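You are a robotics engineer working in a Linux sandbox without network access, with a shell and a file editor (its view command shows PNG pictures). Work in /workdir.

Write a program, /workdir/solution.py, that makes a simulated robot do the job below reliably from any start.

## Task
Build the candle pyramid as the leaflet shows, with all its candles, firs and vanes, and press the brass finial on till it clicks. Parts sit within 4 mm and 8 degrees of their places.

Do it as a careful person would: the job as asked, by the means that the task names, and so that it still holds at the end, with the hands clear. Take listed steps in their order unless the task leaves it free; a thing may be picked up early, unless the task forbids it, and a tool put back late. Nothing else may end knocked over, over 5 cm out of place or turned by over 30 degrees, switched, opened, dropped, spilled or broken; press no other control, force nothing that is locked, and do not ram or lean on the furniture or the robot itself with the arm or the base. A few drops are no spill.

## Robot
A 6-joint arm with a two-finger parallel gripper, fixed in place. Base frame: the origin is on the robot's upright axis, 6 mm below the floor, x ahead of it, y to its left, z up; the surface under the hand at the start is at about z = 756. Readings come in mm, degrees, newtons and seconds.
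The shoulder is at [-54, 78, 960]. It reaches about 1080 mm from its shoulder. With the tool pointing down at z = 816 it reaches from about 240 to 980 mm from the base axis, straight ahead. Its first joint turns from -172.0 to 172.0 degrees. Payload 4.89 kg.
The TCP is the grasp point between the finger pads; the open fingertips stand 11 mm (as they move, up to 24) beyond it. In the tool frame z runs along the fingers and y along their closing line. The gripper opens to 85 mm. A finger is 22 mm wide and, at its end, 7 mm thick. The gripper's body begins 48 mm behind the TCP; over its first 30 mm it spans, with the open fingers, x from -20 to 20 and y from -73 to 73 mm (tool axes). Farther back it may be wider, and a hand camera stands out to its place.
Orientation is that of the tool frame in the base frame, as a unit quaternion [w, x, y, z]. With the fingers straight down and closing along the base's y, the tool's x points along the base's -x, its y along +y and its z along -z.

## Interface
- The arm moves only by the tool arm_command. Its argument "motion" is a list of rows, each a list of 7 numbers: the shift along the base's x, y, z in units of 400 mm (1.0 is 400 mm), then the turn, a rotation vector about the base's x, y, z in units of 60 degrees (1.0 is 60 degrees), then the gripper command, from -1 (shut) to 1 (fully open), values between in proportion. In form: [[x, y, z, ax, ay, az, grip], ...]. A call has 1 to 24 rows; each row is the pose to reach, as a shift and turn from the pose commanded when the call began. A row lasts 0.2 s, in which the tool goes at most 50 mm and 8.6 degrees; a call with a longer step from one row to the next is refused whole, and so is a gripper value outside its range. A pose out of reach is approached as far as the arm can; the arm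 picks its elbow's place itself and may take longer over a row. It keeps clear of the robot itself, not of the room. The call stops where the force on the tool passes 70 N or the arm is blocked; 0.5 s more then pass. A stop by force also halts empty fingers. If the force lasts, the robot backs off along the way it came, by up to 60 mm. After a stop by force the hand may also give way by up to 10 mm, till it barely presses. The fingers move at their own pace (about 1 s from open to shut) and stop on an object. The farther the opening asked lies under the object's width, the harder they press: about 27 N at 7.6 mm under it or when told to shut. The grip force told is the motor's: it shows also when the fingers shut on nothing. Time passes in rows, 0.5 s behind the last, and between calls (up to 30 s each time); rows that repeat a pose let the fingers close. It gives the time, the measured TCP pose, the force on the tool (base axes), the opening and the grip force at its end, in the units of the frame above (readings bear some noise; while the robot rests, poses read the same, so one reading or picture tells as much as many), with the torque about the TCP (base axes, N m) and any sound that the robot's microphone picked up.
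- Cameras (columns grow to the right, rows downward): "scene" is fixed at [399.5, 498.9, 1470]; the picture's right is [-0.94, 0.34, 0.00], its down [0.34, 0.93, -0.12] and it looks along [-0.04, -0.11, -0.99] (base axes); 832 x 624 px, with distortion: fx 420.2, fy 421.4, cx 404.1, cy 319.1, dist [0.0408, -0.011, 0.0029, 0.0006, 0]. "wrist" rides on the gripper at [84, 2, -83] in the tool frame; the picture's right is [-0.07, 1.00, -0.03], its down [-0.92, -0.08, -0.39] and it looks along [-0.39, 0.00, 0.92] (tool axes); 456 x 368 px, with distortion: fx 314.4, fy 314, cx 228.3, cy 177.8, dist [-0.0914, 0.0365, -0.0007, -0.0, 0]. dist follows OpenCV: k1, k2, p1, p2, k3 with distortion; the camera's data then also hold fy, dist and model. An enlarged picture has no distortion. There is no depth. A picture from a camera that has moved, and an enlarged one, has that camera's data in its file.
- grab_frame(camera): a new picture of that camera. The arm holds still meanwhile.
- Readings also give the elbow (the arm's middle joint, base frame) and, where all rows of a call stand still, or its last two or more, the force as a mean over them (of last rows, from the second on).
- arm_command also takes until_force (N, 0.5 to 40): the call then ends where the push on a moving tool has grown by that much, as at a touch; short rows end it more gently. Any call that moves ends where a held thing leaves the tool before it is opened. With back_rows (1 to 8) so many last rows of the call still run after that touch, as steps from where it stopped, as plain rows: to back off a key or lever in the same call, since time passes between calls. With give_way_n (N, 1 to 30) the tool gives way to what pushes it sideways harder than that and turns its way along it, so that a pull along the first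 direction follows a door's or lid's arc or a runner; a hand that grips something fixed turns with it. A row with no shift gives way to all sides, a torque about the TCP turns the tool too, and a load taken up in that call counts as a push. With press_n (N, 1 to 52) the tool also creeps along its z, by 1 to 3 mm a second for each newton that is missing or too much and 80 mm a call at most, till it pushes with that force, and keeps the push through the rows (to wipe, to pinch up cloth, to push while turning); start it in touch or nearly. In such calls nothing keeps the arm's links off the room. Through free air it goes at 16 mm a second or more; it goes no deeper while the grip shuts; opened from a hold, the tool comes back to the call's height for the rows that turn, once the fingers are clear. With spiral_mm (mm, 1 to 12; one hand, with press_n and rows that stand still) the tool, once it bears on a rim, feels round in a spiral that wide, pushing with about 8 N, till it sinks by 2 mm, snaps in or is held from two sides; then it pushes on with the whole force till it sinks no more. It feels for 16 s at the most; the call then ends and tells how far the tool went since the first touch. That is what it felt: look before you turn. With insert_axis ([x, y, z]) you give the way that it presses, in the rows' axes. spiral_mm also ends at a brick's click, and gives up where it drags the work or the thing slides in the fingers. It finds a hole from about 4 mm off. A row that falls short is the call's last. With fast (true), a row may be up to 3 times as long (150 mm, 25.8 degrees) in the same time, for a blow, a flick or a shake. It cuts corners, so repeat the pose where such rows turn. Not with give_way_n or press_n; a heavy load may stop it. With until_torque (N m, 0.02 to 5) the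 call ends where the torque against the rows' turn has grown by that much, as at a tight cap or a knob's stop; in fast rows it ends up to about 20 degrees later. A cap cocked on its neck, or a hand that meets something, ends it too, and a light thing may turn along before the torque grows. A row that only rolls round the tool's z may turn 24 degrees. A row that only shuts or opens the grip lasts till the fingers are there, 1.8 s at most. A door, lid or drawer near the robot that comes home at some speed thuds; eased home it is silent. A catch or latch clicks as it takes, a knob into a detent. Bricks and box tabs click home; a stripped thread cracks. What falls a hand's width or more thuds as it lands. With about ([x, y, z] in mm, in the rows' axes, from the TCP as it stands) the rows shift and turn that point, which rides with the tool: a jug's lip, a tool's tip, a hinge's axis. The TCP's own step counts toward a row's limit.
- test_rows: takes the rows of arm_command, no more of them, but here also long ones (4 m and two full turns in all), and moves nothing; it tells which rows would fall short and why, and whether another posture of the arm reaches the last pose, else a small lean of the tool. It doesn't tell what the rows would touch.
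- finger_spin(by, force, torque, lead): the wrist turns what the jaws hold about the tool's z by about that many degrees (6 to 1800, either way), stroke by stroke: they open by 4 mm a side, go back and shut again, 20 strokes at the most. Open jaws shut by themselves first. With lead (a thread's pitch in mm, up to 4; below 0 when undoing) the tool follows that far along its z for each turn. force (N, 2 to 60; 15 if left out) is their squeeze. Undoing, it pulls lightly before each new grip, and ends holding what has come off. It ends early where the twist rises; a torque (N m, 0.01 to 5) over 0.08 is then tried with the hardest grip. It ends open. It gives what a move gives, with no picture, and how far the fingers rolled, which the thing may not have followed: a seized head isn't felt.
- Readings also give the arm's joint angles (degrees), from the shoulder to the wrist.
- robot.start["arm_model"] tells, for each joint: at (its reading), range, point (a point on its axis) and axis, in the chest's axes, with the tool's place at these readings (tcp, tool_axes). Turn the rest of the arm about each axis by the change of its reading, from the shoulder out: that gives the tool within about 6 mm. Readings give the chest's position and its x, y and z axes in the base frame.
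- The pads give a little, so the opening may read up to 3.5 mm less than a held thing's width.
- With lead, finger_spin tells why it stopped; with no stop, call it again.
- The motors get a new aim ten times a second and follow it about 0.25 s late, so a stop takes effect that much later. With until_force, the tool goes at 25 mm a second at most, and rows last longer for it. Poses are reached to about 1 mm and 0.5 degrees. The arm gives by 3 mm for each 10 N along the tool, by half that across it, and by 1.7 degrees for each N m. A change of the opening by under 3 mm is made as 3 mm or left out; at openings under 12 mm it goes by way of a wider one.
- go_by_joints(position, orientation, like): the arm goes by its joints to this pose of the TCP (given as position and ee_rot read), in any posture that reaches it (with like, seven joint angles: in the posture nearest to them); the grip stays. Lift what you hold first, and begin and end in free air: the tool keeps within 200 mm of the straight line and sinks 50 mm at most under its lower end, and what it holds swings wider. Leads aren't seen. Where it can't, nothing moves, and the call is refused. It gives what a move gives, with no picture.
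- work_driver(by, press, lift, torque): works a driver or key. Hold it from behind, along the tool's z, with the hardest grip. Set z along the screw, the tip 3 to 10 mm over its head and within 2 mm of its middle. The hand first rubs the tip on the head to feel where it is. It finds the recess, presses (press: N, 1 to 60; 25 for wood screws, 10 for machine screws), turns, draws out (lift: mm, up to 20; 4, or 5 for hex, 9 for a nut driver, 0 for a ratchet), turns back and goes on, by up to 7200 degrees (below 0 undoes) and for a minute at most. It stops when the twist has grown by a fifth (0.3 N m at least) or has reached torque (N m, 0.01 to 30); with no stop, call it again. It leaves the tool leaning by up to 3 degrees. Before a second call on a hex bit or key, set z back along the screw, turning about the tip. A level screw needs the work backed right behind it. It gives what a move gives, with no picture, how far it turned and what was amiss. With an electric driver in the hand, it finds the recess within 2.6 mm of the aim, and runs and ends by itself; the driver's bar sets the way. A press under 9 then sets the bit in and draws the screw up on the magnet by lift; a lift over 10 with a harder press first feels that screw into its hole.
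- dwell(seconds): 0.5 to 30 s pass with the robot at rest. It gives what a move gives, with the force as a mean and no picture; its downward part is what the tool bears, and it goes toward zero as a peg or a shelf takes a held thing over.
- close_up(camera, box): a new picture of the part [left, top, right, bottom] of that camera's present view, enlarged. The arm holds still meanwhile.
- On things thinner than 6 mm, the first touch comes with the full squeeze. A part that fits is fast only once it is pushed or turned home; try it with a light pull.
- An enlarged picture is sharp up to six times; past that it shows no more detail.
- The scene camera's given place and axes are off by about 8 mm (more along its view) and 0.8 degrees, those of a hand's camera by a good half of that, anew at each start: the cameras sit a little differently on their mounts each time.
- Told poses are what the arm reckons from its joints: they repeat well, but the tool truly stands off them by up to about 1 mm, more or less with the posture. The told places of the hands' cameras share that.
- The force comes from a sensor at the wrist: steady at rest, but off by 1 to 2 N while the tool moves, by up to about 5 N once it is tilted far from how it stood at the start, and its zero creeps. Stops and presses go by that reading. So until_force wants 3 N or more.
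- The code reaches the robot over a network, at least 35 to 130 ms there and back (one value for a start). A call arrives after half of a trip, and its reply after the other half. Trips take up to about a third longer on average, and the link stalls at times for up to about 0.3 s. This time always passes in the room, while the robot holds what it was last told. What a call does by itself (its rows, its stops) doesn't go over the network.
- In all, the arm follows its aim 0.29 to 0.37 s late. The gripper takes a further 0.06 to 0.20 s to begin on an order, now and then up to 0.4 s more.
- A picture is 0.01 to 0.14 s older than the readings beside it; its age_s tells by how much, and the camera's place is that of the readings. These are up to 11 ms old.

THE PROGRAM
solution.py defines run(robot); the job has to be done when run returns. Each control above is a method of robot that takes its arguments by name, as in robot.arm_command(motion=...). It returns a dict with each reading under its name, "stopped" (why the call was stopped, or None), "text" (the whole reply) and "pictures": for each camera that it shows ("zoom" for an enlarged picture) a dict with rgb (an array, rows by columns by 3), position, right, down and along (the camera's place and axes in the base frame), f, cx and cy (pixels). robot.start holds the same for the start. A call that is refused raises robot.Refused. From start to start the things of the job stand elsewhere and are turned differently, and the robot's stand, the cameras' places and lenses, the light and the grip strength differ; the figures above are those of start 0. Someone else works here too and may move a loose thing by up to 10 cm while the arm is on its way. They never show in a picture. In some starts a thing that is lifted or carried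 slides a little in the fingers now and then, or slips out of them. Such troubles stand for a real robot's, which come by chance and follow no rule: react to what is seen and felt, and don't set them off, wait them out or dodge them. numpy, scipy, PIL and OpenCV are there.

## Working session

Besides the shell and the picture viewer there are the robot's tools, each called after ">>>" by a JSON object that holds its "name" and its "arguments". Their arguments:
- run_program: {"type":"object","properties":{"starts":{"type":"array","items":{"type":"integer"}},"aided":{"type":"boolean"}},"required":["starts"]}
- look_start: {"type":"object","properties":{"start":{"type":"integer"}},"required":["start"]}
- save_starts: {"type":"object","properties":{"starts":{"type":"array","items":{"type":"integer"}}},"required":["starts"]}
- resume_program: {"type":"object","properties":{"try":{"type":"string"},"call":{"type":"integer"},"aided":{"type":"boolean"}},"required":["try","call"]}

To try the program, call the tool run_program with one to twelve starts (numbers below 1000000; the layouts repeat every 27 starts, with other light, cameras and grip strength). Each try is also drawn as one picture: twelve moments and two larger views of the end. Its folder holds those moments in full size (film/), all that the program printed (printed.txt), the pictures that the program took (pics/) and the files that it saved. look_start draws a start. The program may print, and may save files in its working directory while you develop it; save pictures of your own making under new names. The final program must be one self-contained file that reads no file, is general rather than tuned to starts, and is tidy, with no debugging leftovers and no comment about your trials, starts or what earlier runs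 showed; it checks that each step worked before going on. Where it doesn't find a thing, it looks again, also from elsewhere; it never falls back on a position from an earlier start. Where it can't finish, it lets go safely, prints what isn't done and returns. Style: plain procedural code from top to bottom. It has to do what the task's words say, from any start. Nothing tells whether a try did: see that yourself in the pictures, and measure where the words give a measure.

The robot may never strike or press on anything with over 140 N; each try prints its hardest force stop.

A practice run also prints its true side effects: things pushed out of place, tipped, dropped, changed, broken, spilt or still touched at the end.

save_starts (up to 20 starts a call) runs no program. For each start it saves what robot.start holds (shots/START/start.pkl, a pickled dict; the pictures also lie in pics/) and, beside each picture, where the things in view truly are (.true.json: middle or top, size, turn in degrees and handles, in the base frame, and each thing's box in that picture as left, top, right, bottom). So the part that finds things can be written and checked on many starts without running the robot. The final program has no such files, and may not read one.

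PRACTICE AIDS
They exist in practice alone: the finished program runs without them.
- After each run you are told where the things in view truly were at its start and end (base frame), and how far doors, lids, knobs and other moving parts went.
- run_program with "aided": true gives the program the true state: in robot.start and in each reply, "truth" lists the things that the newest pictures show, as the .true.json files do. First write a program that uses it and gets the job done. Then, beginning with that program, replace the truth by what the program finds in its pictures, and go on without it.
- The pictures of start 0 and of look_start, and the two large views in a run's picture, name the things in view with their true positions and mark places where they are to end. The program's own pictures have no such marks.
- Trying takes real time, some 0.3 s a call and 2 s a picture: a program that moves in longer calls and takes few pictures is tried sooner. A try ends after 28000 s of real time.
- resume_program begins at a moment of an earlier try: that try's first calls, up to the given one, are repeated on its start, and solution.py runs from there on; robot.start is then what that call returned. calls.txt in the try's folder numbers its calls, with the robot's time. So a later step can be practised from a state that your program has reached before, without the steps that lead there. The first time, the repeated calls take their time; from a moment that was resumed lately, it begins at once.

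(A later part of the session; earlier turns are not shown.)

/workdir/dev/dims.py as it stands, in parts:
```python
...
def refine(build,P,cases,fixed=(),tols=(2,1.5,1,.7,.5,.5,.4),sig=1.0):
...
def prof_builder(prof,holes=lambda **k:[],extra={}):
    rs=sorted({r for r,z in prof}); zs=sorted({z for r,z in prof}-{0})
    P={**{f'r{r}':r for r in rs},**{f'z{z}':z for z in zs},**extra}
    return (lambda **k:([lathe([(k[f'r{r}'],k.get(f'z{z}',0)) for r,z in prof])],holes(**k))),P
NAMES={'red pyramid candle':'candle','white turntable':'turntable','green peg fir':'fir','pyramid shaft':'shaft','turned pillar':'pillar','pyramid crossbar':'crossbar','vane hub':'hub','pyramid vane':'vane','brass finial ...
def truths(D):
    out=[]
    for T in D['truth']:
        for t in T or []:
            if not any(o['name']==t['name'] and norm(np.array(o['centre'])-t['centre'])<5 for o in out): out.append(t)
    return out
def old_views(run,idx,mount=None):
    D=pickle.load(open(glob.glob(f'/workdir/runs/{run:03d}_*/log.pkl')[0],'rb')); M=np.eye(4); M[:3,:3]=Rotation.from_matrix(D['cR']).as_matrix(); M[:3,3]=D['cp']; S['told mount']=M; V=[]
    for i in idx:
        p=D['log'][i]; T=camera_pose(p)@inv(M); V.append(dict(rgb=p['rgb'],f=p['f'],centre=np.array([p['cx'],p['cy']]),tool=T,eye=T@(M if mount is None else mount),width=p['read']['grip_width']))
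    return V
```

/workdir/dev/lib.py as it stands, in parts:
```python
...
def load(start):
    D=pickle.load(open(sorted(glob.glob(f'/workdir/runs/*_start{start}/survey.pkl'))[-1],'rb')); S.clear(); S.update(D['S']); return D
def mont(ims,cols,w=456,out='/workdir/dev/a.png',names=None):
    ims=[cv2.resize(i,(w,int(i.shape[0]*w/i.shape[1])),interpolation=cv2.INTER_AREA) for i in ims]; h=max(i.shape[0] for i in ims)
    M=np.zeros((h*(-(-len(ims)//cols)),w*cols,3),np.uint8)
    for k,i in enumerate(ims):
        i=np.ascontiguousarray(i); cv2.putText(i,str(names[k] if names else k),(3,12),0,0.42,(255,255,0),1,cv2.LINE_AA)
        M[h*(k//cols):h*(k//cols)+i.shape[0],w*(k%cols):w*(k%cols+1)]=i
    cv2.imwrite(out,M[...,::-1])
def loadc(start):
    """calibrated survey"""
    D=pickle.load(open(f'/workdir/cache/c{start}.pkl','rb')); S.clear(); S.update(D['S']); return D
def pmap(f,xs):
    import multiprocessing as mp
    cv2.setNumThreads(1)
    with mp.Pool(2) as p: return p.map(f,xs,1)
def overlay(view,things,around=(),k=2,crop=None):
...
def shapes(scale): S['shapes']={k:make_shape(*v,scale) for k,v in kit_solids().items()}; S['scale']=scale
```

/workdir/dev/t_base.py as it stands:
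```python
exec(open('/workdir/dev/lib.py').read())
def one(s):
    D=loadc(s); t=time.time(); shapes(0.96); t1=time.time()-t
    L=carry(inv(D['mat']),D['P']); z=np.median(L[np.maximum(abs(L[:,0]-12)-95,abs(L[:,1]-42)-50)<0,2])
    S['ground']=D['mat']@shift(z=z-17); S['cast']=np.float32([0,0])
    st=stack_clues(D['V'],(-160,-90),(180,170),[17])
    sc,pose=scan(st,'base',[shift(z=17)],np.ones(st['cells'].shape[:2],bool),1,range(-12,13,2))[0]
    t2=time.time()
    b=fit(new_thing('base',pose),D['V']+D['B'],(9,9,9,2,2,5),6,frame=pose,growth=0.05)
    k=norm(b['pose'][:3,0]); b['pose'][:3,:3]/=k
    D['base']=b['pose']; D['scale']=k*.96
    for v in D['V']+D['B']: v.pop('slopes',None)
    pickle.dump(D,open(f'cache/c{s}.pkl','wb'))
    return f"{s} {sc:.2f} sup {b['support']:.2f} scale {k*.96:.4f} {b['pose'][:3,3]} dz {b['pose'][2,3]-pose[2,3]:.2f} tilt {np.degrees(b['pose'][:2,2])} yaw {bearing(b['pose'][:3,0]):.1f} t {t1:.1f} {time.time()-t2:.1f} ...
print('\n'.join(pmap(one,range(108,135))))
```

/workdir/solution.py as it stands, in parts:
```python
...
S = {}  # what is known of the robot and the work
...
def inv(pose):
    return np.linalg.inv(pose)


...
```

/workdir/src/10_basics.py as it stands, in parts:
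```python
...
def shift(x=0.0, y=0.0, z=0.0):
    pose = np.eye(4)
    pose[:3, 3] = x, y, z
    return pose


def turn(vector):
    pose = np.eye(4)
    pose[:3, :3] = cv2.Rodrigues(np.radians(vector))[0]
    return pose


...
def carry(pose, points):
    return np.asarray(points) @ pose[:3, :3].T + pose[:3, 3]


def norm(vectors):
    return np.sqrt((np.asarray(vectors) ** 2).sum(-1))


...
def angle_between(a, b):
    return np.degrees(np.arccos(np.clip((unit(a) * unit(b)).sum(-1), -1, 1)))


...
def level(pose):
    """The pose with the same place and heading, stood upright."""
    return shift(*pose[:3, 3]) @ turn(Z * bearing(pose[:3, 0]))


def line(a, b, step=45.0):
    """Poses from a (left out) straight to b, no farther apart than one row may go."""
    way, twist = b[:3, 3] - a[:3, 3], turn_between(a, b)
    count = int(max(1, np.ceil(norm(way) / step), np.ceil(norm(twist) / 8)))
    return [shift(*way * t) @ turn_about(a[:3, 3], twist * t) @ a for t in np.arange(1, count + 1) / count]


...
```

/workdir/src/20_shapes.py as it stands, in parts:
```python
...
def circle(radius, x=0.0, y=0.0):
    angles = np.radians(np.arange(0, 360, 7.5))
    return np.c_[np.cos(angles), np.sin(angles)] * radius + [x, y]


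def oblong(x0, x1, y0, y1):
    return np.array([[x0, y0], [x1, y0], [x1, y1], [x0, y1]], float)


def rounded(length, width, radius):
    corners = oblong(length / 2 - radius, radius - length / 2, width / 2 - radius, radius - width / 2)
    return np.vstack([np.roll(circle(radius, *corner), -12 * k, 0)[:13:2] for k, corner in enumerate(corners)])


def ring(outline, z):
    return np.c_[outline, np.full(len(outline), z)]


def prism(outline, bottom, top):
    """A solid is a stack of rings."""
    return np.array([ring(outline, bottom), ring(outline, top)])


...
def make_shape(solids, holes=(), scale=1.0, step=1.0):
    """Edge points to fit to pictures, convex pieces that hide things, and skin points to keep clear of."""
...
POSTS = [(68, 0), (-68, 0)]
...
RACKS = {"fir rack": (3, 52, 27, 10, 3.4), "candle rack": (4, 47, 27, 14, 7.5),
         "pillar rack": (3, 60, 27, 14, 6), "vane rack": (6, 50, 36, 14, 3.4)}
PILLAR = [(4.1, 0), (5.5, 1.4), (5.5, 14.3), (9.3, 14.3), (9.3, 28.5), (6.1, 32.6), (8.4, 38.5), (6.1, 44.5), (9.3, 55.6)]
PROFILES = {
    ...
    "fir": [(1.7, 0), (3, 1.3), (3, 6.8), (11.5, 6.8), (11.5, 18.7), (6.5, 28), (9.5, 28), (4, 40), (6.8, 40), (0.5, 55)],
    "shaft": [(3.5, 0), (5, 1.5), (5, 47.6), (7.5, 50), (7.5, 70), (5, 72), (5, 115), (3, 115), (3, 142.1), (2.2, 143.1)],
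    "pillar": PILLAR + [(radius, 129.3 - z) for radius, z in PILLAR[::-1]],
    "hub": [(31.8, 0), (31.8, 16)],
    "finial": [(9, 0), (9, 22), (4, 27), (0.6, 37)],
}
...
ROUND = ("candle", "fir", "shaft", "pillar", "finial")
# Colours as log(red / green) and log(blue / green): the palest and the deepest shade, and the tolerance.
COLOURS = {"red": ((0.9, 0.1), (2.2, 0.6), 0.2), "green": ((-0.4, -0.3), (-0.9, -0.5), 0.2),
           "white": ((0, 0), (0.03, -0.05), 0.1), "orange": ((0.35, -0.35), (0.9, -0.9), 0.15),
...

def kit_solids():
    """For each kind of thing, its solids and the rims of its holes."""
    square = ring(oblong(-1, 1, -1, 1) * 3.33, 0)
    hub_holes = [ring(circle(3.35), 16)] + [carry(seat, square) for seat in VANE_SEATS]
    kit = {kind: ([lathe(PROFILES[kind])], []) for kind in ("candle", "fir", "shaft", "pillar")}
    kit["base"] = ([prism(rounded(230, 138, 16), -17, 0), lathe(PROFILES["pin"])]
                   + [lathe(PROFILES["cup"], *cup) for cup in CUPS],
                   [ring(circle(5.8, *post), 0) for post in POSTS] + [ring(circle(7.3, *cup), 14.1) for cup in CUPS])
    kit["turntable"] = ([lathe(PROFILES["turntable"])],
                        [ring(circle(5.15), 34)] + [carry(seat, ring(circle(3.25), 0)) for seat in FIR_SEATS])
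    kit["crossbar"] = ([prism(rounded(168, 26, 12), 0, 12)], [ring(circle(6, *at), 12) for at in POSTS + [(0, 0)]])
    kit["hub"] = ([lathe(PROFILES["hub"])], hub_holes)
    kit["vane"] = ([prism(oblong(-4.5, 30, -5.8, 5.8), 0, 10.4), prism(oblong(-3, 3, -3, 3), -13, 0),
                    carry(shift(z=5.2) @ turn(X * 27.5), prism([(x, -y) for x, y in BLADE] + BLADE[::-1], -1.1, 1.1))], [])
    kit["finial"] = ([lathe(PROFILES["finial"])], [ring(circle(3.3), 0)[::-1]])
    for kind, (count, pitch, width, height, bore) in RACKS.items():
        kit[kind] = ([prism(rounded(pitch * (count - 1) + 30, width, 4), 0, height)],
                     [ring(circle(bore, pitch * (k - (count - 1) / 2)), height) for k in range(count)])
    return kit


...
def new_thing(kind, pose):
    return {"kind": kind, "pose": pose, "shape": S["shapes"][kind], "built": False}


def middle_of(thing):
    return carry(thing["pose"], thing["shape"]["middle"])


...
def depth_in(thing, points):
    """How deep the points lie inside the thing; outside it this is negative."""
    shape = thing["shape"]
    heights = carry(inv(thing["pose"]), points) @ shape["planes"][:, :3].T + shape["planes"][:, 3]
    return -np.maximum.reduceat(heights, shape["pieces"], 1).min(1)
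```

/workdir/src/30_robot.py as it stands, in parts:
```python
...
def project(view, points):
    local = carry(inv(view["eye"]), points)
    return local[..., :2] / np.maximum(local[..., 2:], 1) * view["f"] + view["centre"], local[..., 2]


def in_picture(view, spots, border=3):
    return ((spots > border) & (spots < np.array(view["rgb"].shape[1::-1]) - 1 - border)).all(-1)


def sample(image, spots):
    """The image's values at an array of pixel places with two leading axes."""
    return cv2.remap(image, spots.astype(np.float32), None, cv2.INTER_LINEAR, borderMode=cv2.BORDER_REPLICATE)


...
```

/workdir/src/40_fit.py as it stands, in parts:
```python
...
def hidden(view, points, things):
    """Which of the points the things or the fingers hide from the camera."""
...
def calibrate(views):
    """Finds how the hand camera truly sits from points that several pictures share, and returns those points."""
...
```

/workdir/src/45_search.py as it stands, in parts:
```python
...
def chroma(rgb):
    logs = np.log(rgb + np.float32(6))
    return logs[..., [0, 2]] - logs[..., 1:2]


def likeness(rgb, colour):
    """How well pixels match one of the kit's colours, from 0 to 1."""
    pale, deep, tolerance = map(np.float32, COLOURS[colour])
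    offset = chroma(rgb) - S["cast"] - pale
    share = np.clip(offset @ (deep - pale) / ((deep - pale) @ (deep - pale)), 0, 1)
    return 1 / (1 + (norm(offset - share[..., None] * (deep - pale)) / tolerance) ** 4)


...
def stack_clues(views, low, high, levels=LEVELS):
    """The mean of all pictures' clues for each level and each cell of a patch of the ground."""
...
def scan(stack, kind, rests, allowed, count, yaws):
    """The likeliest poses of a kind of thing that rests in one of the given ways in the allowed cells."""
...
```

View /workdir/dev/a.png

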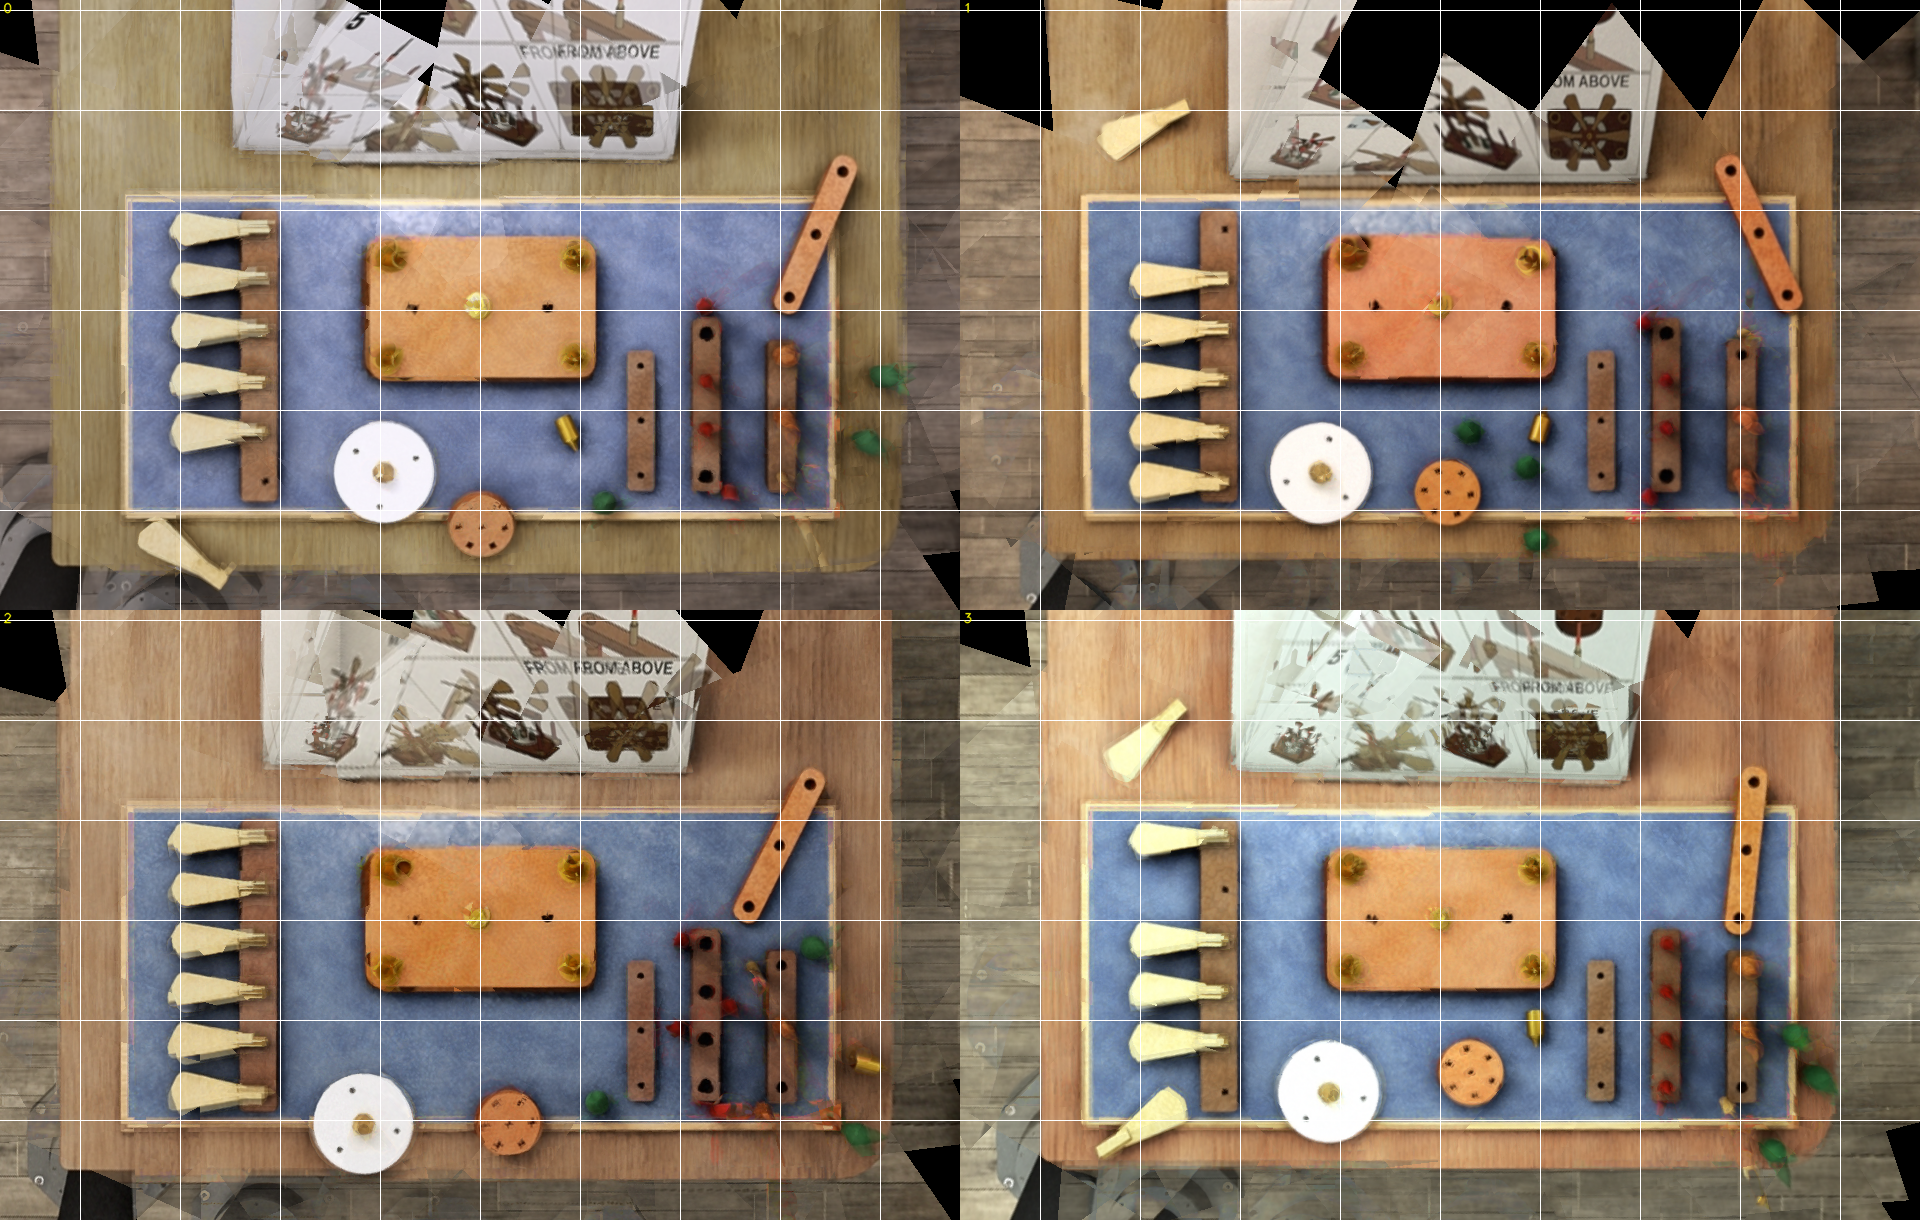

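```bash
cd /workdir && export OMP_NUM_THREADS=1; python3 - <<'EOF'
p='src/20_shapes.py'; s=open(p).read()
a=s.index('RACKS ='); b=s.index('PILLAR =')
s=s[:a]+'''RACKS = {"vane rack": (290, 36, 13.4), "fir rack": (140, 26, 7.6), "candle rack": (171, 28, 15.3),
         "pillar rack": (150, 28, 14)}
'''+s[b:]
a=s.index('    for kind, (count, pitch'); b=s.index('    return kit')
s=s[:a]+'''    for kind, (length, width, height) in RACKS.items():
        kit[kind] = ([prism(rounded(length, width, 4), 0, height)], [])
'''+s[b:]
s=s.replace('rounded(230, 138, 16), -17','rounded(229.6, 137.8, 16), -17').replace('129.3 - z','129 - z').replace('(3, 142.1), (2.2, 143.1)','(3, 142), (2.2, 143)')
open(p,'w').write(s)
EOF
python3 dev/t_base.py | head -2; python3 - <<'EOF'
exec(open('dev/lib.py').read()); exec(open('dev/dims.py').read())
DD=[loadc(s) for s in (114,126,115,124,130,108)]
def cs(at,slack=(5,5,0,0,0,2)): return [dict(pose=level(D['base'])@shift(*np.array(at[:3])*D['scale'])@turn(Z*at[3]),views=D['V']+D['B'],scale=D['scale'],slack=slack) for D in DD]
def rel(C): print('   ',np.array([carry(inv(level(D['base'])),c['pose'][:3,3])/D['scale'] for c,D in zip(C,DD)]).round(1).tolist())
C=cs((0,-46,-17.8,0),(5,5,3,1,1,2)); [c.update(step=4.) for c in C]; refine(lambda L,W,b:([prism(oblong(-L,L,-W,W),-8,0)],[ring(oblong(b-L,L-b,b-W,W-b),0)]),dict(L=355,W=160,b=6),C); rel(C)
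C=[]
for D in DD:
    t=[t for t in truths(D) if 'crossbar' in t['name']][0]; C.append(dict(pose=shift(*t['centre'])@turn(Z*t['yaw'])@shift(z=-5.7),views=D['V'],scale=D['scale']))
refine(lambda L,W,R,H,a,b:([prism(rounded(L,W,R),0,H)],[ring(circle(r,x),H) for r,x in((a,68),(a,-68),(b,0))]),dict(L=168,W=26,R=11,H=12,a=5.8,b=5.8),C,['H']); rel(C)
import collections; del DD
ST=collections.defaultdict(list)
def med(t,V):
    out=[]
    for v in V:
        sk=t['shape']['skin']; sk=sk[::max(1,len(sk)//150)]; p=carry(t['pose'],sk*[.7,.7,1] if t['kind']!='vane' else sk*[.9,.6,.6]); q=project(v,p)[0]; k=in_picture(v,q)&~hidden(v,p,[])
        if k.any(): out.append(chroma(sample(v['rgb'],q[k][None])[0]))
    return np.vstack(out)
for s in range(108,135):
    D=loadc(s); shapes(D['scale']); A=collections.defaultdict(list)
    for t in truths(D):
        k=NAMES.get(t['name'])
        if k is None or t['tilt']>6: continue
        A[k].append(med(new_thing(k,shift(*t['centre'])@turn(Z*t['yaw'])@shift(*-S['shapes'][k]['middle'])),D['V']))
    A['base']=[med(new_thing('base',D['base']),D['V'])]
    A['mat']=[med(dict(kind='mat',pose=D['base'],shape=dict(skin=ring(rounded(280,180,30)/.7,-17))),D['V'])]
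    for k in A: ST[k].append((s,np.vstack(A[k])))
M={k:{s:np.median(a,0) for s,a in v} for k,v in ST.items()}
for name,ref in (('none',lambda s:0),('base',lambda s:M['base'][s]),('tt',lambda s:M['turntable'][s]),('mat',lambda s:M['mat'][s]),('b+m',lambda s:(M['base'][s]+M['mat'][s])/2)):
    print(name,' '.join(f"{k}{np.mean([m-ref(s) for s,m in v.items()],0) if name in ('none',) else ''}{np.std([m-ref(s) for s,m in v.items()],0)}" for k,v in M.items()))
im=np.full((700,800,3),255,np.uint8); col=dict(candle=(255,0,0),turntable=(0,0,0),fir=(0,160,0),shaft=(200,200,0),pillar=(255,120,0),crossbar=(255,0,255),hub=(150,0,150),vane=(0,200,200),base=(120,60,0),mat=(0,0,255))
for x in np.arange(-1,3,.5): cv2.line(im,(int(250+x*200),0),(int(250+x*200),700),(200,200,200),1+int(x==0))
for y in np.arange(-2,1.5,.5): cv2.line(im,(0,int(250-y*200)),(800,int(250-y*200)),(200,200,200),1+int(y==0))
mb=np.mean([(M['base'][s]+M['mat'][s])/2 for s in M['mat']],0); print(mb)
for k,v in ST.items():
    for s,a in v:
        a=a[np.random.randint(0,len(a),100)]-(M['base'][s]+M['mat'][s])/2+mb; im[np.clip(250-a[:,1]*200,0,699).astype(int),np.clip(250+a[:,0]*200,0,799).astype(int)]=col[k]
cv2.imwrite('dev/a.png',im[...,::-1])
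EOF
```

```text
108 0.43 sup 0.67 scale 0.9409 [558.04 445.14 780.75] dz 0.00 tilt [ 0.01 -0.08] yaw -12.6 t 0.1 0.2
109 0.42 sup 0.66 scale 0.9444 [484.35 616.87 767.47] dz -0.12 tilt [-0.04  0.03] yaw -6.9 t 0.1 0.2
{'L': 355.61, 'W': 160.59, 'b': 7.45} sup 0.52
    [[4.0, -48.7, -18.1], [-3.9, -48.7, -18.3], [-3.7, -48.7, -17.9], [-3.8, -48.7, -18.0], [-3.5, -48.8, -18.4], [-3.8, -48.8, -18.1]]
{'L': 167.6, 'W': 25.69, 'R': 11.57, 'H': 12.0, 'a': 5.37, 'b': 4.9} sup 0.75
    [[335.2, 75.1, -18.4], [319.2, 77.4, -18.1], [298.4, 74.1, -18.2], [305.8, 69.5, -17.9], [328.4, 95.3, -18.1], [286.0, 84.0, -17.5]]
none candle[1.46 0.05][0.12 0.25] turntable[ 0.   -0.01][0.02 0.02] fir[-0.59 -0.54][0.07 0.07] shaft[ 0.29 -0.55][0.05 0.07] pillar[ 0.62 -0.59][0.06 0.12] crossbar[ 0.42 -0.48][0.06 0.07] hub[ 0.41 -0.48][0.06 0.09] vane[ 0.07 -0.29][0.04 0.05] base[ 0.38 -0.41][0.06 0.06] mat[-0.12  0.16][0.05 0.06]
base candle[0.11 0.24] turntable[0.06 0.06] fir[0.08 0.09] shaft[0.05 0.08] pillar[0.06 0.12] crossbar[0.03 0.08] hub[0.03 0.09] vane[0.05 0.07] base[0. 0.] mat[0.06 0.08]
tt candle[0.12 0.26] turntable[0. 0.] fir[0.07 0.06] shaft[0.04 0.07] pillar[0.06 0.12] crossbar[0.06 0.07] hub[0.05 0.08] vane[0.04 0.04] base[0.06 0.06] mat[0.04 0.05]
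mat candle[0.13 0.29] turntable[0.04 0.05] fir[0.05 0.05] shaft[0.04 0.07] pillar[0.07 0.13] crossbar[0.07 0.09] hub[0.05 0.11] vane[0.05 0.05] base[0.06 0.08] mat[0. 0.]
b+m candle[0.11 0.26] turntable[0.04 0.04] fir[0.06 0.06] shaft[0.03 0.06] pillar[0.05 0.12] crossbar[0.04 0.08] hub[0.03 0.09] vane[0.04 0.04] base[0.03 0.04] mat[0.03 0.04]
[ 0.13 -0.13]
```

View /workdir/dev/a.png

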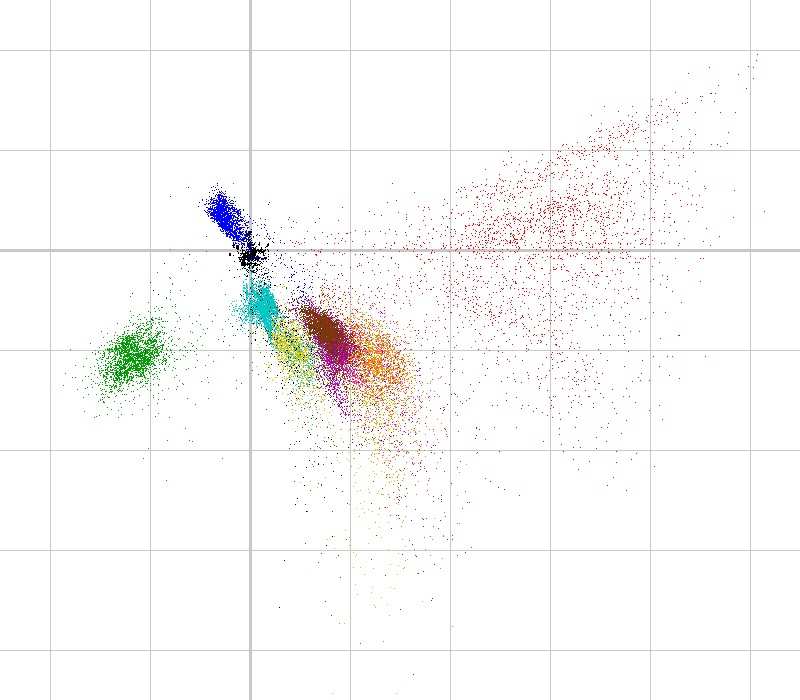

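```bash
cd /workdir && export OMP_NUM_THREADS=1; python3 - <<'EOF'
p='src/20_shapes.py'; s=open(p).read()
a=s.index('COLOURS ='); b=s.index('\n\ndef kit_solids')
s=s[:a]+'''COLOURS = {"red": ((1.4, 0), (2.2, 0.3), 0.55), "green": ((-0.5, -0.45), (-0.8, -0.7), 0.3),
           "white": ((0, 0), (0.02, -0.04), 0.12), "orange": ((0.37, -0.38), (0.72, -0.72), 0.22),
           "pale": ((0.05, -0.24), (0.2, -0.52), 0.15), "honey": ((0.15, -0.42), (0.6, -0.85), 0.22),
           "brass": ((0.15, -0.7), (0.5, -2), 0.27), "brown": ((0.25, -0.18), (0.45, -0.35), 0.17),
           "blue": ((-0.06, 0.1), (-0.3, 0.4), 0.12)}
PAINT = {"candle": "red", "fir": "green", "turntable": "white", "shaft": "honey", "vane": "pale", "finial": "brass",
         "mat": "blue", "leaflet": "white", **dict.fromkeys(RACKS, "brown"),
         **dict.fromkeys(("base", "pillar", "crossbar", "hub"), "orange")}
STEPS = {"candle": 4, "turntable": 1, "fir": 3, "shaft": 1, "pillar": 2, "crossbar": 1, "hub": 1, "vane": 6, "finial": 1}
PERIOD = {"turntable": 120, "hub": 60, "crossbar": 180, **dict.fromkeys(RACKS, 180)}
MAT_THICKNESS, BASE_THICKNESS = 8, 18
'''+s[b:]
s=s.replace('''kit["crossbar"] = ([prism(rounded(168, 26, 12), 0, 12)], [ring(circle(6, *at), 12) for at in POSTS + [(0, 0)]])''','''kit["crossbar"] = ([prism(rounded(167.7, 25.8, 11.7), 0, 12)],
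                       [ring(circle(5.2), 12)] + [ring(circle(5.7, *post), 12) for post in POSTS])''')
s=s.replace('''    return kit
''','''    return kit


def make_shapes(scale):
    S["scale"] = scale
    S["shapes"] = {kind: make_shape(solids, holes, scale) for kind, (solids, holes) in kit_solids().items()}
    S["shapes"]["mat"] = make_shape([prism(oblong(-352, 352, -157, 157), -2, 0)], scale=scale, step=4)
    S["shapes"]["leaflet"] = make_shape([prism(oblong(-208, 208, 0, 297), -3, 0)], step=3)
''')
open(p,'w').write(s)
p='src/45_search.py'; s=open(p).read()
s=s.replace(' - S["cast"] - pale',' - pale')
s+='''def resting(kind, rotation):
    """The pose, so turned, in which the thing just touches the plane z = 0."""
    return shift(z=-carry(rotation, S["shapes"][kind]["corners"])[:, 2].min()) @ rotation


def lying_vane(roll):
    poses = [resting("vane", turn(Y * pitch) @ turn(X * roll)) for pitch in range(-15, 16)]
    return min(poses, key=lambda pose: carry(pose, [35, 0, 5])[2])


def rest_groups(kind):
    """The ways in which a kind of thing may rest, in groups from the usual to the rare."""
    if kind == "vane":
        return [[resting(kind, turn(Y * 3))], [lying_vane(roll) for roll in range(-90, 91, 22)],
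                [lying_vane(roll) for roll in range(110, 251, 28)]]
    if kind in ROUND:
        tilts = [[0], [90, 103], [75, 60, 45, 25, 120]]
        return [[resting(kind, turn(Y * tilt)) for tilt in group] for group in tilts]
    if kind in RACKS:
        return [[np.eye(4)]]
    leaning = [turn(Y * (7 if kind == "crossbar" else 14)) @ turn(Z * spin) for spin in
               {"crossbar": (0,), "hub": (0, 30), "turntable": (0, 40, 80)}[kind]]
    over = {"crossbar": turn(X * 90), "hub": turn(Y * 90), "turntable": turn(Y * 147)}[kind]
    return [[np.eye(4)], [resting(kind, rotation) for rotation in leaning], [resting(kind, over)]]


def beyond_mat(points):
    """How far outside the mat's edge the points lie; over the mat this is negative."""
    return (abs(carry(inv(S["ground"]), points)[..., :2]) - np.array([359, 164]) * S["scale"]).max(-1)


def judge(thing, views, around):
    """Gives a fitted thing its merit, from 0 to 1, by its edges and its colour."""
    skin = thing["shape"]["skin"]
    points = carry(thing["pose"], skin[np.linspace(0, len(skin) - 1, 97).astype(int)])
    matches = [0.0]
    for view in views:
        spots = project(view, points)[0]
        seen = in_picture(view, spots)
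        seen[seen] = ~hidden(view, points[seen], around)
        if seen.any():
            matches += list(likeness(sample(view["rgb"], spots[None, seen])[0], PAINT[thing["kind"]]))
    return dict(thing, merit=thing["support"] * min(1, np.mean(matches) / 0.6) * min(1, thing["shown"] / 20))


def overlap(a, b):
    if norm(middle_of(a) - middle_of(b)) > a["shape"]["radius"] + b["shape"]["radius"]:
        return False
    same = a["kind"] == b["kind"]
    return (depth_in(b, carry(a["pose"], a["shape"]["skin"][::3])) > (-3 if same else -0.5)).mean() > 0.33


def search(kinds, views, low, high):
    """Adds to the known things those that are missing, as far as the pictures show them on this patch of ground."""
    stack = stack_clues(views, low, high)
    cells = carry(S["ground"], np.dstack([stack["cells"], np.zeros(stack["cells"].shape[:2])]))
    edge, on_base = beyond_mat(cells), (abs(carry(inv(S["base"]["pose"]), cells)[..., :2]) < [115, 70]).all(-1)
    floors = [(0, edge < 25), (-MAT_THICKNESS, edge > -25), (BASE_THICKNESS, on_base)]
    guesses = []
    for rarity, enough in ((0, 0.5), (1, 0.45), (2, 0.3)):
        for kind in kinds:
            if missing(kind) and rarity < len(rest_groups(kind)):
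                period = PERIOD.get(kind, 360) if rarity == 0 else 360
                yaws = np.arange(0, period, np.clip(200 // S["shapes"][kind]["radius"], 2, 10))
                scans = [found for height, allowed in floors if allowed.any() for found in scan(
                    stack, kind, shift(z=height * S["scale"]) @ rest_groups(kind)[rarity], allowed, 12, yaws)]
                fresh = [new_thing(kind, pose) for _, pose in sorted(scans, key=lambda found: -found[0])]
                fresh = [thing for thing in fresh if not any(overlap(thing, known) for known in S["things"])]
                slack = (5, 5, 0.3, 0, 0, 4) if kind in RACKS else (5, 5, 4, 10, 10, 10)
                guesses += [judge(fit(thing, views, slack, around=S["things"]), views, S["things"])
                            for thing in fresh[:2 * missing(kind) + 2]]
            for guess in sorted(guesses, key=lambda thing: -thing["merit"]):
                if guess["kind"] == kind and guess["merit"] > enough and missing(kind):
                    if not any(overlap(guess, known) for known in S["things"]):
                        S["things"].append(guess)


def missing(kind):
    return STEPS.get(kind, 1) - sum(thing["kind"] == kind for thing in S["things"])


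'''
open(p,'w').write(s)
EOF
sed -i 's/^def shapes(scale).*/shapes=make_shapes/' dev/lib.py
cat >> src/50_survey.py <<'EOF'
def find_base(rough, points, wide, close):
    """Finds the base, which gives the kit's size and the height of the mat. Tells whether it is there."""
    local = carry(inv(rough), points)
    heights = local[(abs(local[:, :2] - [12, 42]) < [95, 50]).all(1), 2]
    if len(heights) < 10:
        return False
    make_shapes(0.96)
    S["ground"] = rough @ shift(z=np.median(heights))
    stack = stack_clues(wide, (-180, -110), (200, 190), [0])
    guesses = scan(stack, "base", [np.eye(4)], np.ones(stack["cells"].shape[:2]), 3, range(-12, 13, 2))
    fits = [fit(new_thing("base", pose), wide + close, (9, 9, 9, 0, 0, 5), 6, pose, growth=0.05) for _, pose in guesses]
    base = max(fits, key=lambda thing: thing["support"], default={"support": 0})
    if base["support"] < 0.35:
        return False
    make_shapes(0.96 * norm(base["pose"][:3, 0]))
    S["base"] = dict(new_thing("base", level(base["pose"])), built=True)
    S["ground"] = S["base"]["pose"] @ shift(z=-BASE_THICKNESS * S["scale"])
    S["things"] = [S["base"]]
    return True


def find_furniture(views):
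    """Finds the mat, whose middle becomes the origin of the ground, and the leaflet, which stands in the way."""
    stack = stack_clues(views, (-480, -330), (480, 400), [0, *range(10, 250, 20)])
    anywhere = np.ones(stack["cells"].shape[:2])
    sloping = shift(z=-MAT_THICKNESS / 2) @ turn(X * 57)
    fits = [fit(new_thing("leaflet", pose), views, (9, 9, 3, 3, 0.5, 3), 8, pose)
            for _, pose in scan(stack, "leaflet", [sloping], anywhere, 3, range(-16, 17))]
    S["things"] += sorted(fits, key=lambda thing: thing["support"])[-1:]
    for _, pose in scan(stack, "mat", [np.eye(4)], anywhere, 1, np.arange(-5, 5.1, 0.5)):
        S["ground"] = fit(new_thing("mat", pose), views, (5, 5, 0, 0, 0, 1), 2.5, pose, S["things"])["pose"]


EOF
cat > dev/t_search.py <<'EOF'
exec(open('/workdir/dev/lib.py').read()); exec(open('dev/dims.py').read())
def one(s):
    D=loadc(s); t=time.time(); assert find_base(D['mat'],D['P'],D['V'],D['B']); find_furniture(D['V'])
    search([*RACKS,*STEPS],D['V'],(-450,-250),(450,330)); t=time.time()-t
    pickle.dump(dict(S),open(f'cache/s{s}.pkl','wb')); msg=''; errs=[]
    for tr in truths(D):
        k=NAMES.get(tr['name'])
        if k is None: continue
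        e=min([(norm((middle_of(a)-tr['centre']-(Z*3.3 if k=='candle' else 0))),a['merit']) for a in S['things'] if a['kind']==k]+[(999,0)]); errs.append(e[0])
        if e[0]>2.2: msg+=f" {k}:{e[0]:.0f}(m{e[1]:.2f},t{tr['tilt']})"
    L=S['things'][1]; lp=inv(S['ground'])@L['pose']
    low=sorted((round(float(a['merit']),2),a['kind']) for a in S['things'][2:])[:2]
    return f"{s} t{t:.0f} b{carry(inv(S['ground']),S['base']['pose'][:3,3])[:2].round()} L{L['support']:.2f} {angle_between(lp[:3,2],Z):.0f} z{lp[2,3]:.0f} med {np.median(errs):.1f} miss {[k for k in [*RACKS,*STEPS] if missing(k)]} {low}{msg}"
print('\n'.join(pmap(one,[int(a) for a in sys.argv[1:]] or range(108,135))))
EOF
python3 dev/t_search.py
```

```text
108 t33 b[-0. 42.] L0.71 61 z-2 med 1.0 miss ['finial'] [(0.44, 'fir'), (0.47, 'pillar')]
109 t40 b[-0. 43.] L0.76 59 z-3 med 0.8 miss [] [(0.37, 'finial'), (0.43, 'pillar')]
110 t42 b[-0. 42.] L0.64 61 z-8 med 0.9 miss ['vane rack', 'candle rack', 'pillar rack'] [(0.36, 'finial'), (0.41, 'fir rack')]
111 t48 b[-7. 43.] L0.62 58 z0 med 1.4 miss ['candle rack', 'pillar rack'] [(0.37, 'fir rack'), (0.4, 'finial')] fir:2(m0.46,t0) fir:2(m0.48,t0)
112 t43 b[-0. 50.] L0.55 61 z-10 med 0.6 miss ['vane rack'] [(0.4, 'finial'), (0.45, 'pillar')]
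113 t45 b[-0. 44.] L0.63 58 z-1 med 1.3 miss ['finial'] [(0.36, 'fir'), (0.41, 'fir')]
114 t53 b[-0. 42.] L0.61 58 z-1 med 0.9 miss [] [(0.37, 'finial'), (0.44, 'pillar')]
115 t33 b[-0. 42.] L0.74 61 z-3 med 1.3 miss ['pillar rack', 'finial'] [(0.32, 'vane rack'), (0.42, 'fir')]
116 t41 b[-0. 42.] L0.53 53 z-0 med 0.8 miss ['candle rack', 'pillar rack'] [(0.4, 'finial'), (0.46, 'fir')]
117 t57 b[ 0. 43.] L0.61 56 z-1 med 0.5 miss [] [(0.32, 'finial'), (0.41, 'fir')]
118 t27 b[-0. 50.] L0.45 58 z-2 med 1.0 miss ['vane rack', 'pillar rack', 'finial'] [(0.36, 'candle rack'), (0.49, 'fir')]
119 t42 b[-0. 44.] L0.48 60 z-9 med 1.0 miss ['candle rack', 'finial'] [(0.32, 'pillar rack'), (0.41, 'pillar')]
120 t52 b[ 0. 42.] L0.57 56 z-2 med 0.8 miss ['fir rack', 'candle rack', 'pillar rack'] [(0.33, 'vane rack'), (0.39, 'finial')]
121 t21 b[-0. 42.] L0.47 60 z-6 med 0.6 miss ['vane rack', 'candle rack'] [(0.33, 'finial'), (0.54, 'pillar')]
122 t28 b[-0. 49.] L0.60 54 z-3 med 0.8 miss ['vane rack', 'pillar rack'] [(0.31, 'candle rack'), (0.35, 'fir rack')]
123 t38 b[-0. 43.] L0.56 53 z-0 med 0.6 miss ['finial'] [(0.44, 'pillar'), (0.46, 'fir')]
124 t54 b[-0. 45.] L0.71 61 z-4 med 1.0 miss ['vane rack'] [(0.33, 'candle rack'), (0.37, 'finial')]
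125 t39 b[ 0. 43.] L0.61 62 z-8 med 0.7 miss ['pillar rack'] [(0.36, 'finial'), (0.45, 'pillar')]
126 t40 b[ 8. 44.] L0.62 53 z1 med 1.9 miss ['finial'] [(0.42, 'pillar'), (0.44, 'pillar')] candle:2(m0.65,t0) pillar:2(m0.44,t0) pillar:2(m0.42,t0) crossbar:2(m0.68,t0) vane:2(m0.67,t3)
127 t25 b[-0. 49.] L0.55 60 z-8 med 0.8 miss ['vane rack', 'candle rack', 'finial'] [(0.35, 'pillar rack'), (0.42, 'fir rack')]
128 t59 b[-0. 49.] L0.49 56 z-0 med 0.9 miss ['fir rack'] [(0.3, 'finial'), (0.35, 'candle rack')]
129 t49 b[ 0. 42.] L0.61 58 z-1 med 1.1 miss ['candle rack'] [(0.45, 'pillar'), (0.46, 'finial')]
130 t51 b[-0. 44.] L0.58 58 z-0 med 1.0 miss ['fir rack', 'finial'] [(0.39, 'fir'), (0.42, 'candle')]
131 t50 b[-0. 42.] L0.69 60 z-3 med 0.6 miss ['candle rack', 'finial'] [(0.43, 'pillar'), (0.48, 'pillar')]
132 t33 b[-0. 44.] L0.51 52 z-3 med 1.2 miss ['vane rack', 'pillar rack'] [(0.32, 'candle rack'), (0.35, 'finial')]
133 t32 b[-0. 43.] L0.58 61 z-8 med 0.7 miss ['finial'] [(0.43, 'fir'), (0.43, 'fir')]
134 t44 b[-0. 42.] L0.61 64 z-9 med 1.1 miss ['candle rack', 'pillar rack'] [(0.31, 'vane rack'), (0.36, 'finial')]
```

```bash
cd /workdir && export OMP_NUM_THREADS=1; python3 - <<'EOF'
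exec(open('dev/lib.py').read()); exec(open('dev/dims.py').read())
V=old_views(5,range(1,24,2)); calibrate(V); M=S['mount']; sc=.9415; shapes(sc)
W=old_views(5,[64,65,66,67],M)+old_views(7,[30],M)
best=None
for dx in (-4,0,4):
    pose=shift(682,192.5,765)@turn(Z*219.5)@turn(Y*90)@shift(z=-12+dx); t=fit(new_thing('finial',pose),W,reach=5)
    if best is None or t['support']>best['support']: best=t
c=dict(pose=best['pose'],views=W,scale=sc)
refine(*prof_builder([(9,0),(9,22),(4,27),(.6,37)]),[c],sig=2,tols=(3,2,2,1.5,1,1,.7,.5,.4))
ims=[overlay(v,[c['thing']]) for v in (W[1],W[3],W[4])]
for v in W[:4]:
    q=project(v,carry(c['pose'],c['thing']['shape']['skin']*[.8,.8,1]))[0]; q=q[in_picture(v,q)]; print(np.percentile(chroma(sample(v['rgb'],q[None])[0]),[10,50,90],axis=0).T.round(2).tolist())
C=[]
for s in (108,109,112,116,122,126,134):
    D=loadc(s); S.update(pickle.load(open(f'cache/s{s}.pkl','rb'))); v=D['leaf']; v['eye']=v['tool']@S['mount']
    p=S['things'][1]['pose']; fs=[fit(new_thing('leaflet',level(p)@turn(X*a)),D['V']+[v]*4,(9,9,9,5,5,5),12) for a in (52,56,60,64)]; t=max(fs,key=lambda t:t['support'])
    c=dict(pose=t['pose'],views=D['V']+[v]*4,scale=1.,step=3.)
    refine(lambda W,H:([prism(oblong(-W,W,0,H),-3,0)],[]),dict(W=208,H=297),[c],tols=(20,15,10,6,3,2,1),sig=10); lp=inv(S['ground'])@c['pose']; print('   ',lp[:3,3],angle_between(lp[:3,2],Z))
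    if s in(108,126): ims.append(overlay(v,[c['thing']]))
    R=S['base']['pose']@shift(*np.array([160,-110,-10.4])*S['scale']); 
    print('   rack',np.median([chroma(sample(v['rgb'],project(v,carry(R,[[0,20,0]]))[0][None]))[0,0] for v in D['V'] if in_picture(v,project(v,R[:3,3])[0])],0))
mont(ims,5,380)
EOF
```

```text
{'r0.6': 0.61, 'r4': 3.91, 'r9': 9.02, 'z22': 23.76, 'z27': 29.14, 'z37': 36.08} sup 0.61
[[0.24, 0.38, 0.6], [-1.63, -1.14, -0.96]]
[[0.13, 0.42, 0.72], [-1.68, -1.35, -0.77]]
[[0.14, 0.3, 0.5], [-2.1, -1.28, -0.76]]
[[0.21, 0.39, 0.88], [-1.67, -1.27, -0.89]]
{'W': 206.46, 'H': 300.39} sup 0.68
    [ -9.45 183.2   -2.49] 60.23888980291993
   rack [ 0.36 -0.28]
{'W': 207.39, 'H': 297.15} sup 0.83
    [  0.33 184.09  -2.66] 60.23159227460107
   rack [ 0.31 -0.29]
{'W': 201.01, 'H': 292.87} sup 0.73
    [  5.83 193.75  -6.8 ] 60.30287535427482
   rack [ 0.34 -0.39]
{'W': 203.46, 'H': 299.86} sup 0.54
    [ -7.46 147.45  -0.22] 52.015290259959784
   rack [ 0.32 -0.27]
{'W': 204.72, 'H': 292.98} sup 0.81
    [-17.33 191.14  -2.47] 60.08208446791918
   rack [ 0.44 -0.27]
{'W': 204.04, 'H': 303.78} sup 0.62
    [  6.3  155.76   0.56] 55.24640732838136
   rack [ 0.39 -0.37]
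{'W': 201.37, 'H': 294.05} sup 0.67
    [-16.7  188.8   -8.71] 60.64468415375182
   rack [ 0.44 -0.38]
```

View /workdir/dev/a.png

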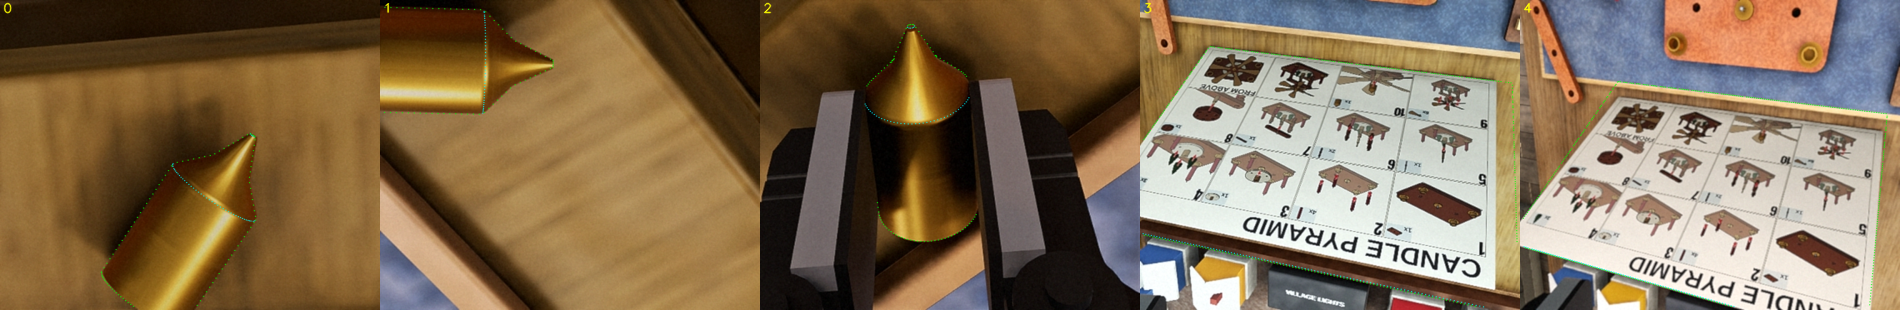

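```bash
cd /workdir && export OMP_NUM_THREADS=1; python3 - <<'EOF'
p='src/20_shapes.py'; s=open(p).read()
s=s.replace('[(9, 0), (9, 22), (4, 27), (0.6, 37)]','[(9, 0), (9, 23.9), (3.9, 29.1), (0.6, 36)]')
s=s.replace('"brass": ((0.15, -0.7), (0.5, -2), 0.27), "brown": ((0.25, -0.18), (0.45, -0.35), 0.17)','"brass": ((0.2, -0.85), (0.45, -2), 0.4), "brown": ((0.28, -0.22), (0.5, -0.42), 0.2)')
s=s.replace('''make_shape([prism(oblong(-352, 352, -157, 157), -2, 0)], scale=scale, step=4)''','''make_shape([prism(oblong(-359, 359, -164, 164), -2, 0)],
                                    [ring(oblong(-351.5, 351.5, -156.5, 156.5), 0)], scale, 4)''')
s=s.replace('oblong(-208, 208, 0, 297)','oblong(-202, 202, 0, 290)')
open(p,'w').write(s)
p='src/50_survey.py'; s=open(p).read()
a=s.index('def find_furniture')
s=s[:a]+'''def find_furniture(views):
    """Finds the mat, whose middle becomes the origin of the ground, and the leaflet, which stands behind it."""
    stack = stack_clues(views, (-480, -330), (480, 400), [0, *range(10, 250, 20)])
    mats = scan(stack, "mat", [np.eye(4)], np.ones(stack["cells"].shape[:2]), 1, np.arange(-5, 5.1, 0.5))
    behind = stack["cells"][..., 1] > 190
    leaflets = scan(stack, "leaflet", [shift(z=-4) @ turn(X * 60)], behind, 5, range(-16, 17))
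    fits = [judge(fit(new_thing("leaflet", pose), views, (9, 9, 2, 0.5, 0, 3), 8, level(pose)), views, [])
            for _, pose in leaflets]
    S["things"] += sorted(fits, key=lambda thing: thing["merit"])[-1:]
    for _, pose in mats:
        S["ground"] = fit(new_thing("mat", pose), views, (5, 5, 0, 0, 0, 1), 2.5, pose, S["things"])["pose"]


'''
open(p,'w').write(s)
EOF
python3 - <<'EOF'
exec(open('dev/lib.py').read()); exec(open('dev/dims.py').read())
for s in (110,120):
    D=loadc(s); V=D['V']; find_base(D['mat'],D['P'],V,D['B']); find_furniture(V)
    st=stack_clues(V,(-450,-250),(450,330))
    for k,at in zip(RACKS,((-221,-45),(160,-110),(225,-94.5),(300,-105))):
        R=S['base']['pose']@shift(*np.array([*at,-18])*S['scale'])@turn(Z*90); t=judge(fit(new_thing(k,R),V,(5,5,.3,0,0,4)),V,[])
        print(k,round(t['support'],2),round(t['merit'],2),carry(inv(S['ground']),R[:3,3]).round(),[(round(float(a),2),*carry(inv(S['ground']),p[:3,3]).round().tolist()) for h in (0,-8) for a,p in scan(st,k,[shift(z=h)],np.ones(st['cells'].shape[:2]),3,range(0,180,2))])
EOF
```

```text
vane rack 0.57 0.57 [-208.   -0.    0.] [(0.49, -208.0, 0.0, 0.0), (0.47, -42.0, 155.0, 0.0), (0.45, 8.0, 155.0, 0.0), (0.58, -65.0, 162.0, -8.0), (0.58, -52.0, 162.0, -8.0), (0.57, -80.0, 162.0, -8.0)]
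fir rack 0.8 0.8 [151. -61.  -0.] [(0.76, 150.0, -62.0, 0.0), (0.66, 10.0, 160.0, 0.0), (0.65, 38.0, 160.0, 0.0), (0.8, -17.0, 168.0, -8.0), (0.79, -35.0, 168.0, -8.0), (0.79, 8.0, 168.0, -8.0)]
candle rack 0.65 0.65 [212. -46.  -0.] [(0.49, -20.0, 165.0, 0.0), (0.48, 15.0, 95.0, 0.0), (0.48, -5.0, 95.0, 0.0), (0.58, 310.0, 155.0, -8.0), (0.56, 3.0, 162.0, -8.0), (0.55, -92.0, 162.0, -8.0)]
pillar rack 0.66 0.66 [282. -56.  -0.] [(0.58, 283.0, -58.0, -0.0), (0.57, 310.0, 152.0, 0.0), (0.55, 213.0, -58.0, 0.0), (0.68, 3.0, 162.0, -8.0), (0.67, -33.0, 162.0, -8.0), (0.67, -15.0, 163.0, -8.0)]
vane rack 0.65 0.65 [-205.    7.   -0.] [(0.6, -205.0, 8.0, -0.0), (0.57, 10.0, 165.0, 0.0), (0.57, 60.0, 165.0, 0.0), (0.63, -55.0, 172.0, -8.0), (0.63, 55.0, 172.0, -8.0), (0.63, 15.0, 170.0, -8.0)]
fir rack 0.72 0.72 [148. -54.   0.] [(0.7, -15.0, 165.0, 0.0), (0.7, 10.0, 165.0, 0.0), (0.67, 40.0, 165.0, 0.0), (0.89, 7.0, 172.0, -8.0), (0.89, -15.0, 172.0, -8.0), (0.88, -58.0, 172.0, -8.0)]
candle rack 0.69 0.69 [209. -39.   0.] [(0.49, 125.0, 167.0, 0.0), (0.48, 70.0, 167.0, 0.0), (0.48, 110.0, 167.0, 0.0), (0.62, -48.0, 167.0, -8.0), (0.61, -70.0, 168.0, -8.0), (0.61, -93.0, 167.0, -8.0)]
pillar rack 0.62 0.62 [278. -49.   0.] [(0.58, 240.0, 147.0, -0.0), (0.56, 238.0, 132.0, 0.0), (0.52, -23.0, 162.0, 0.0), (0.72, 7.0, 170.0, -8.0), (0.71, 20.0, 170.0, -8.0), (0.71, -15.0, 170.0, -8.0)]
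```

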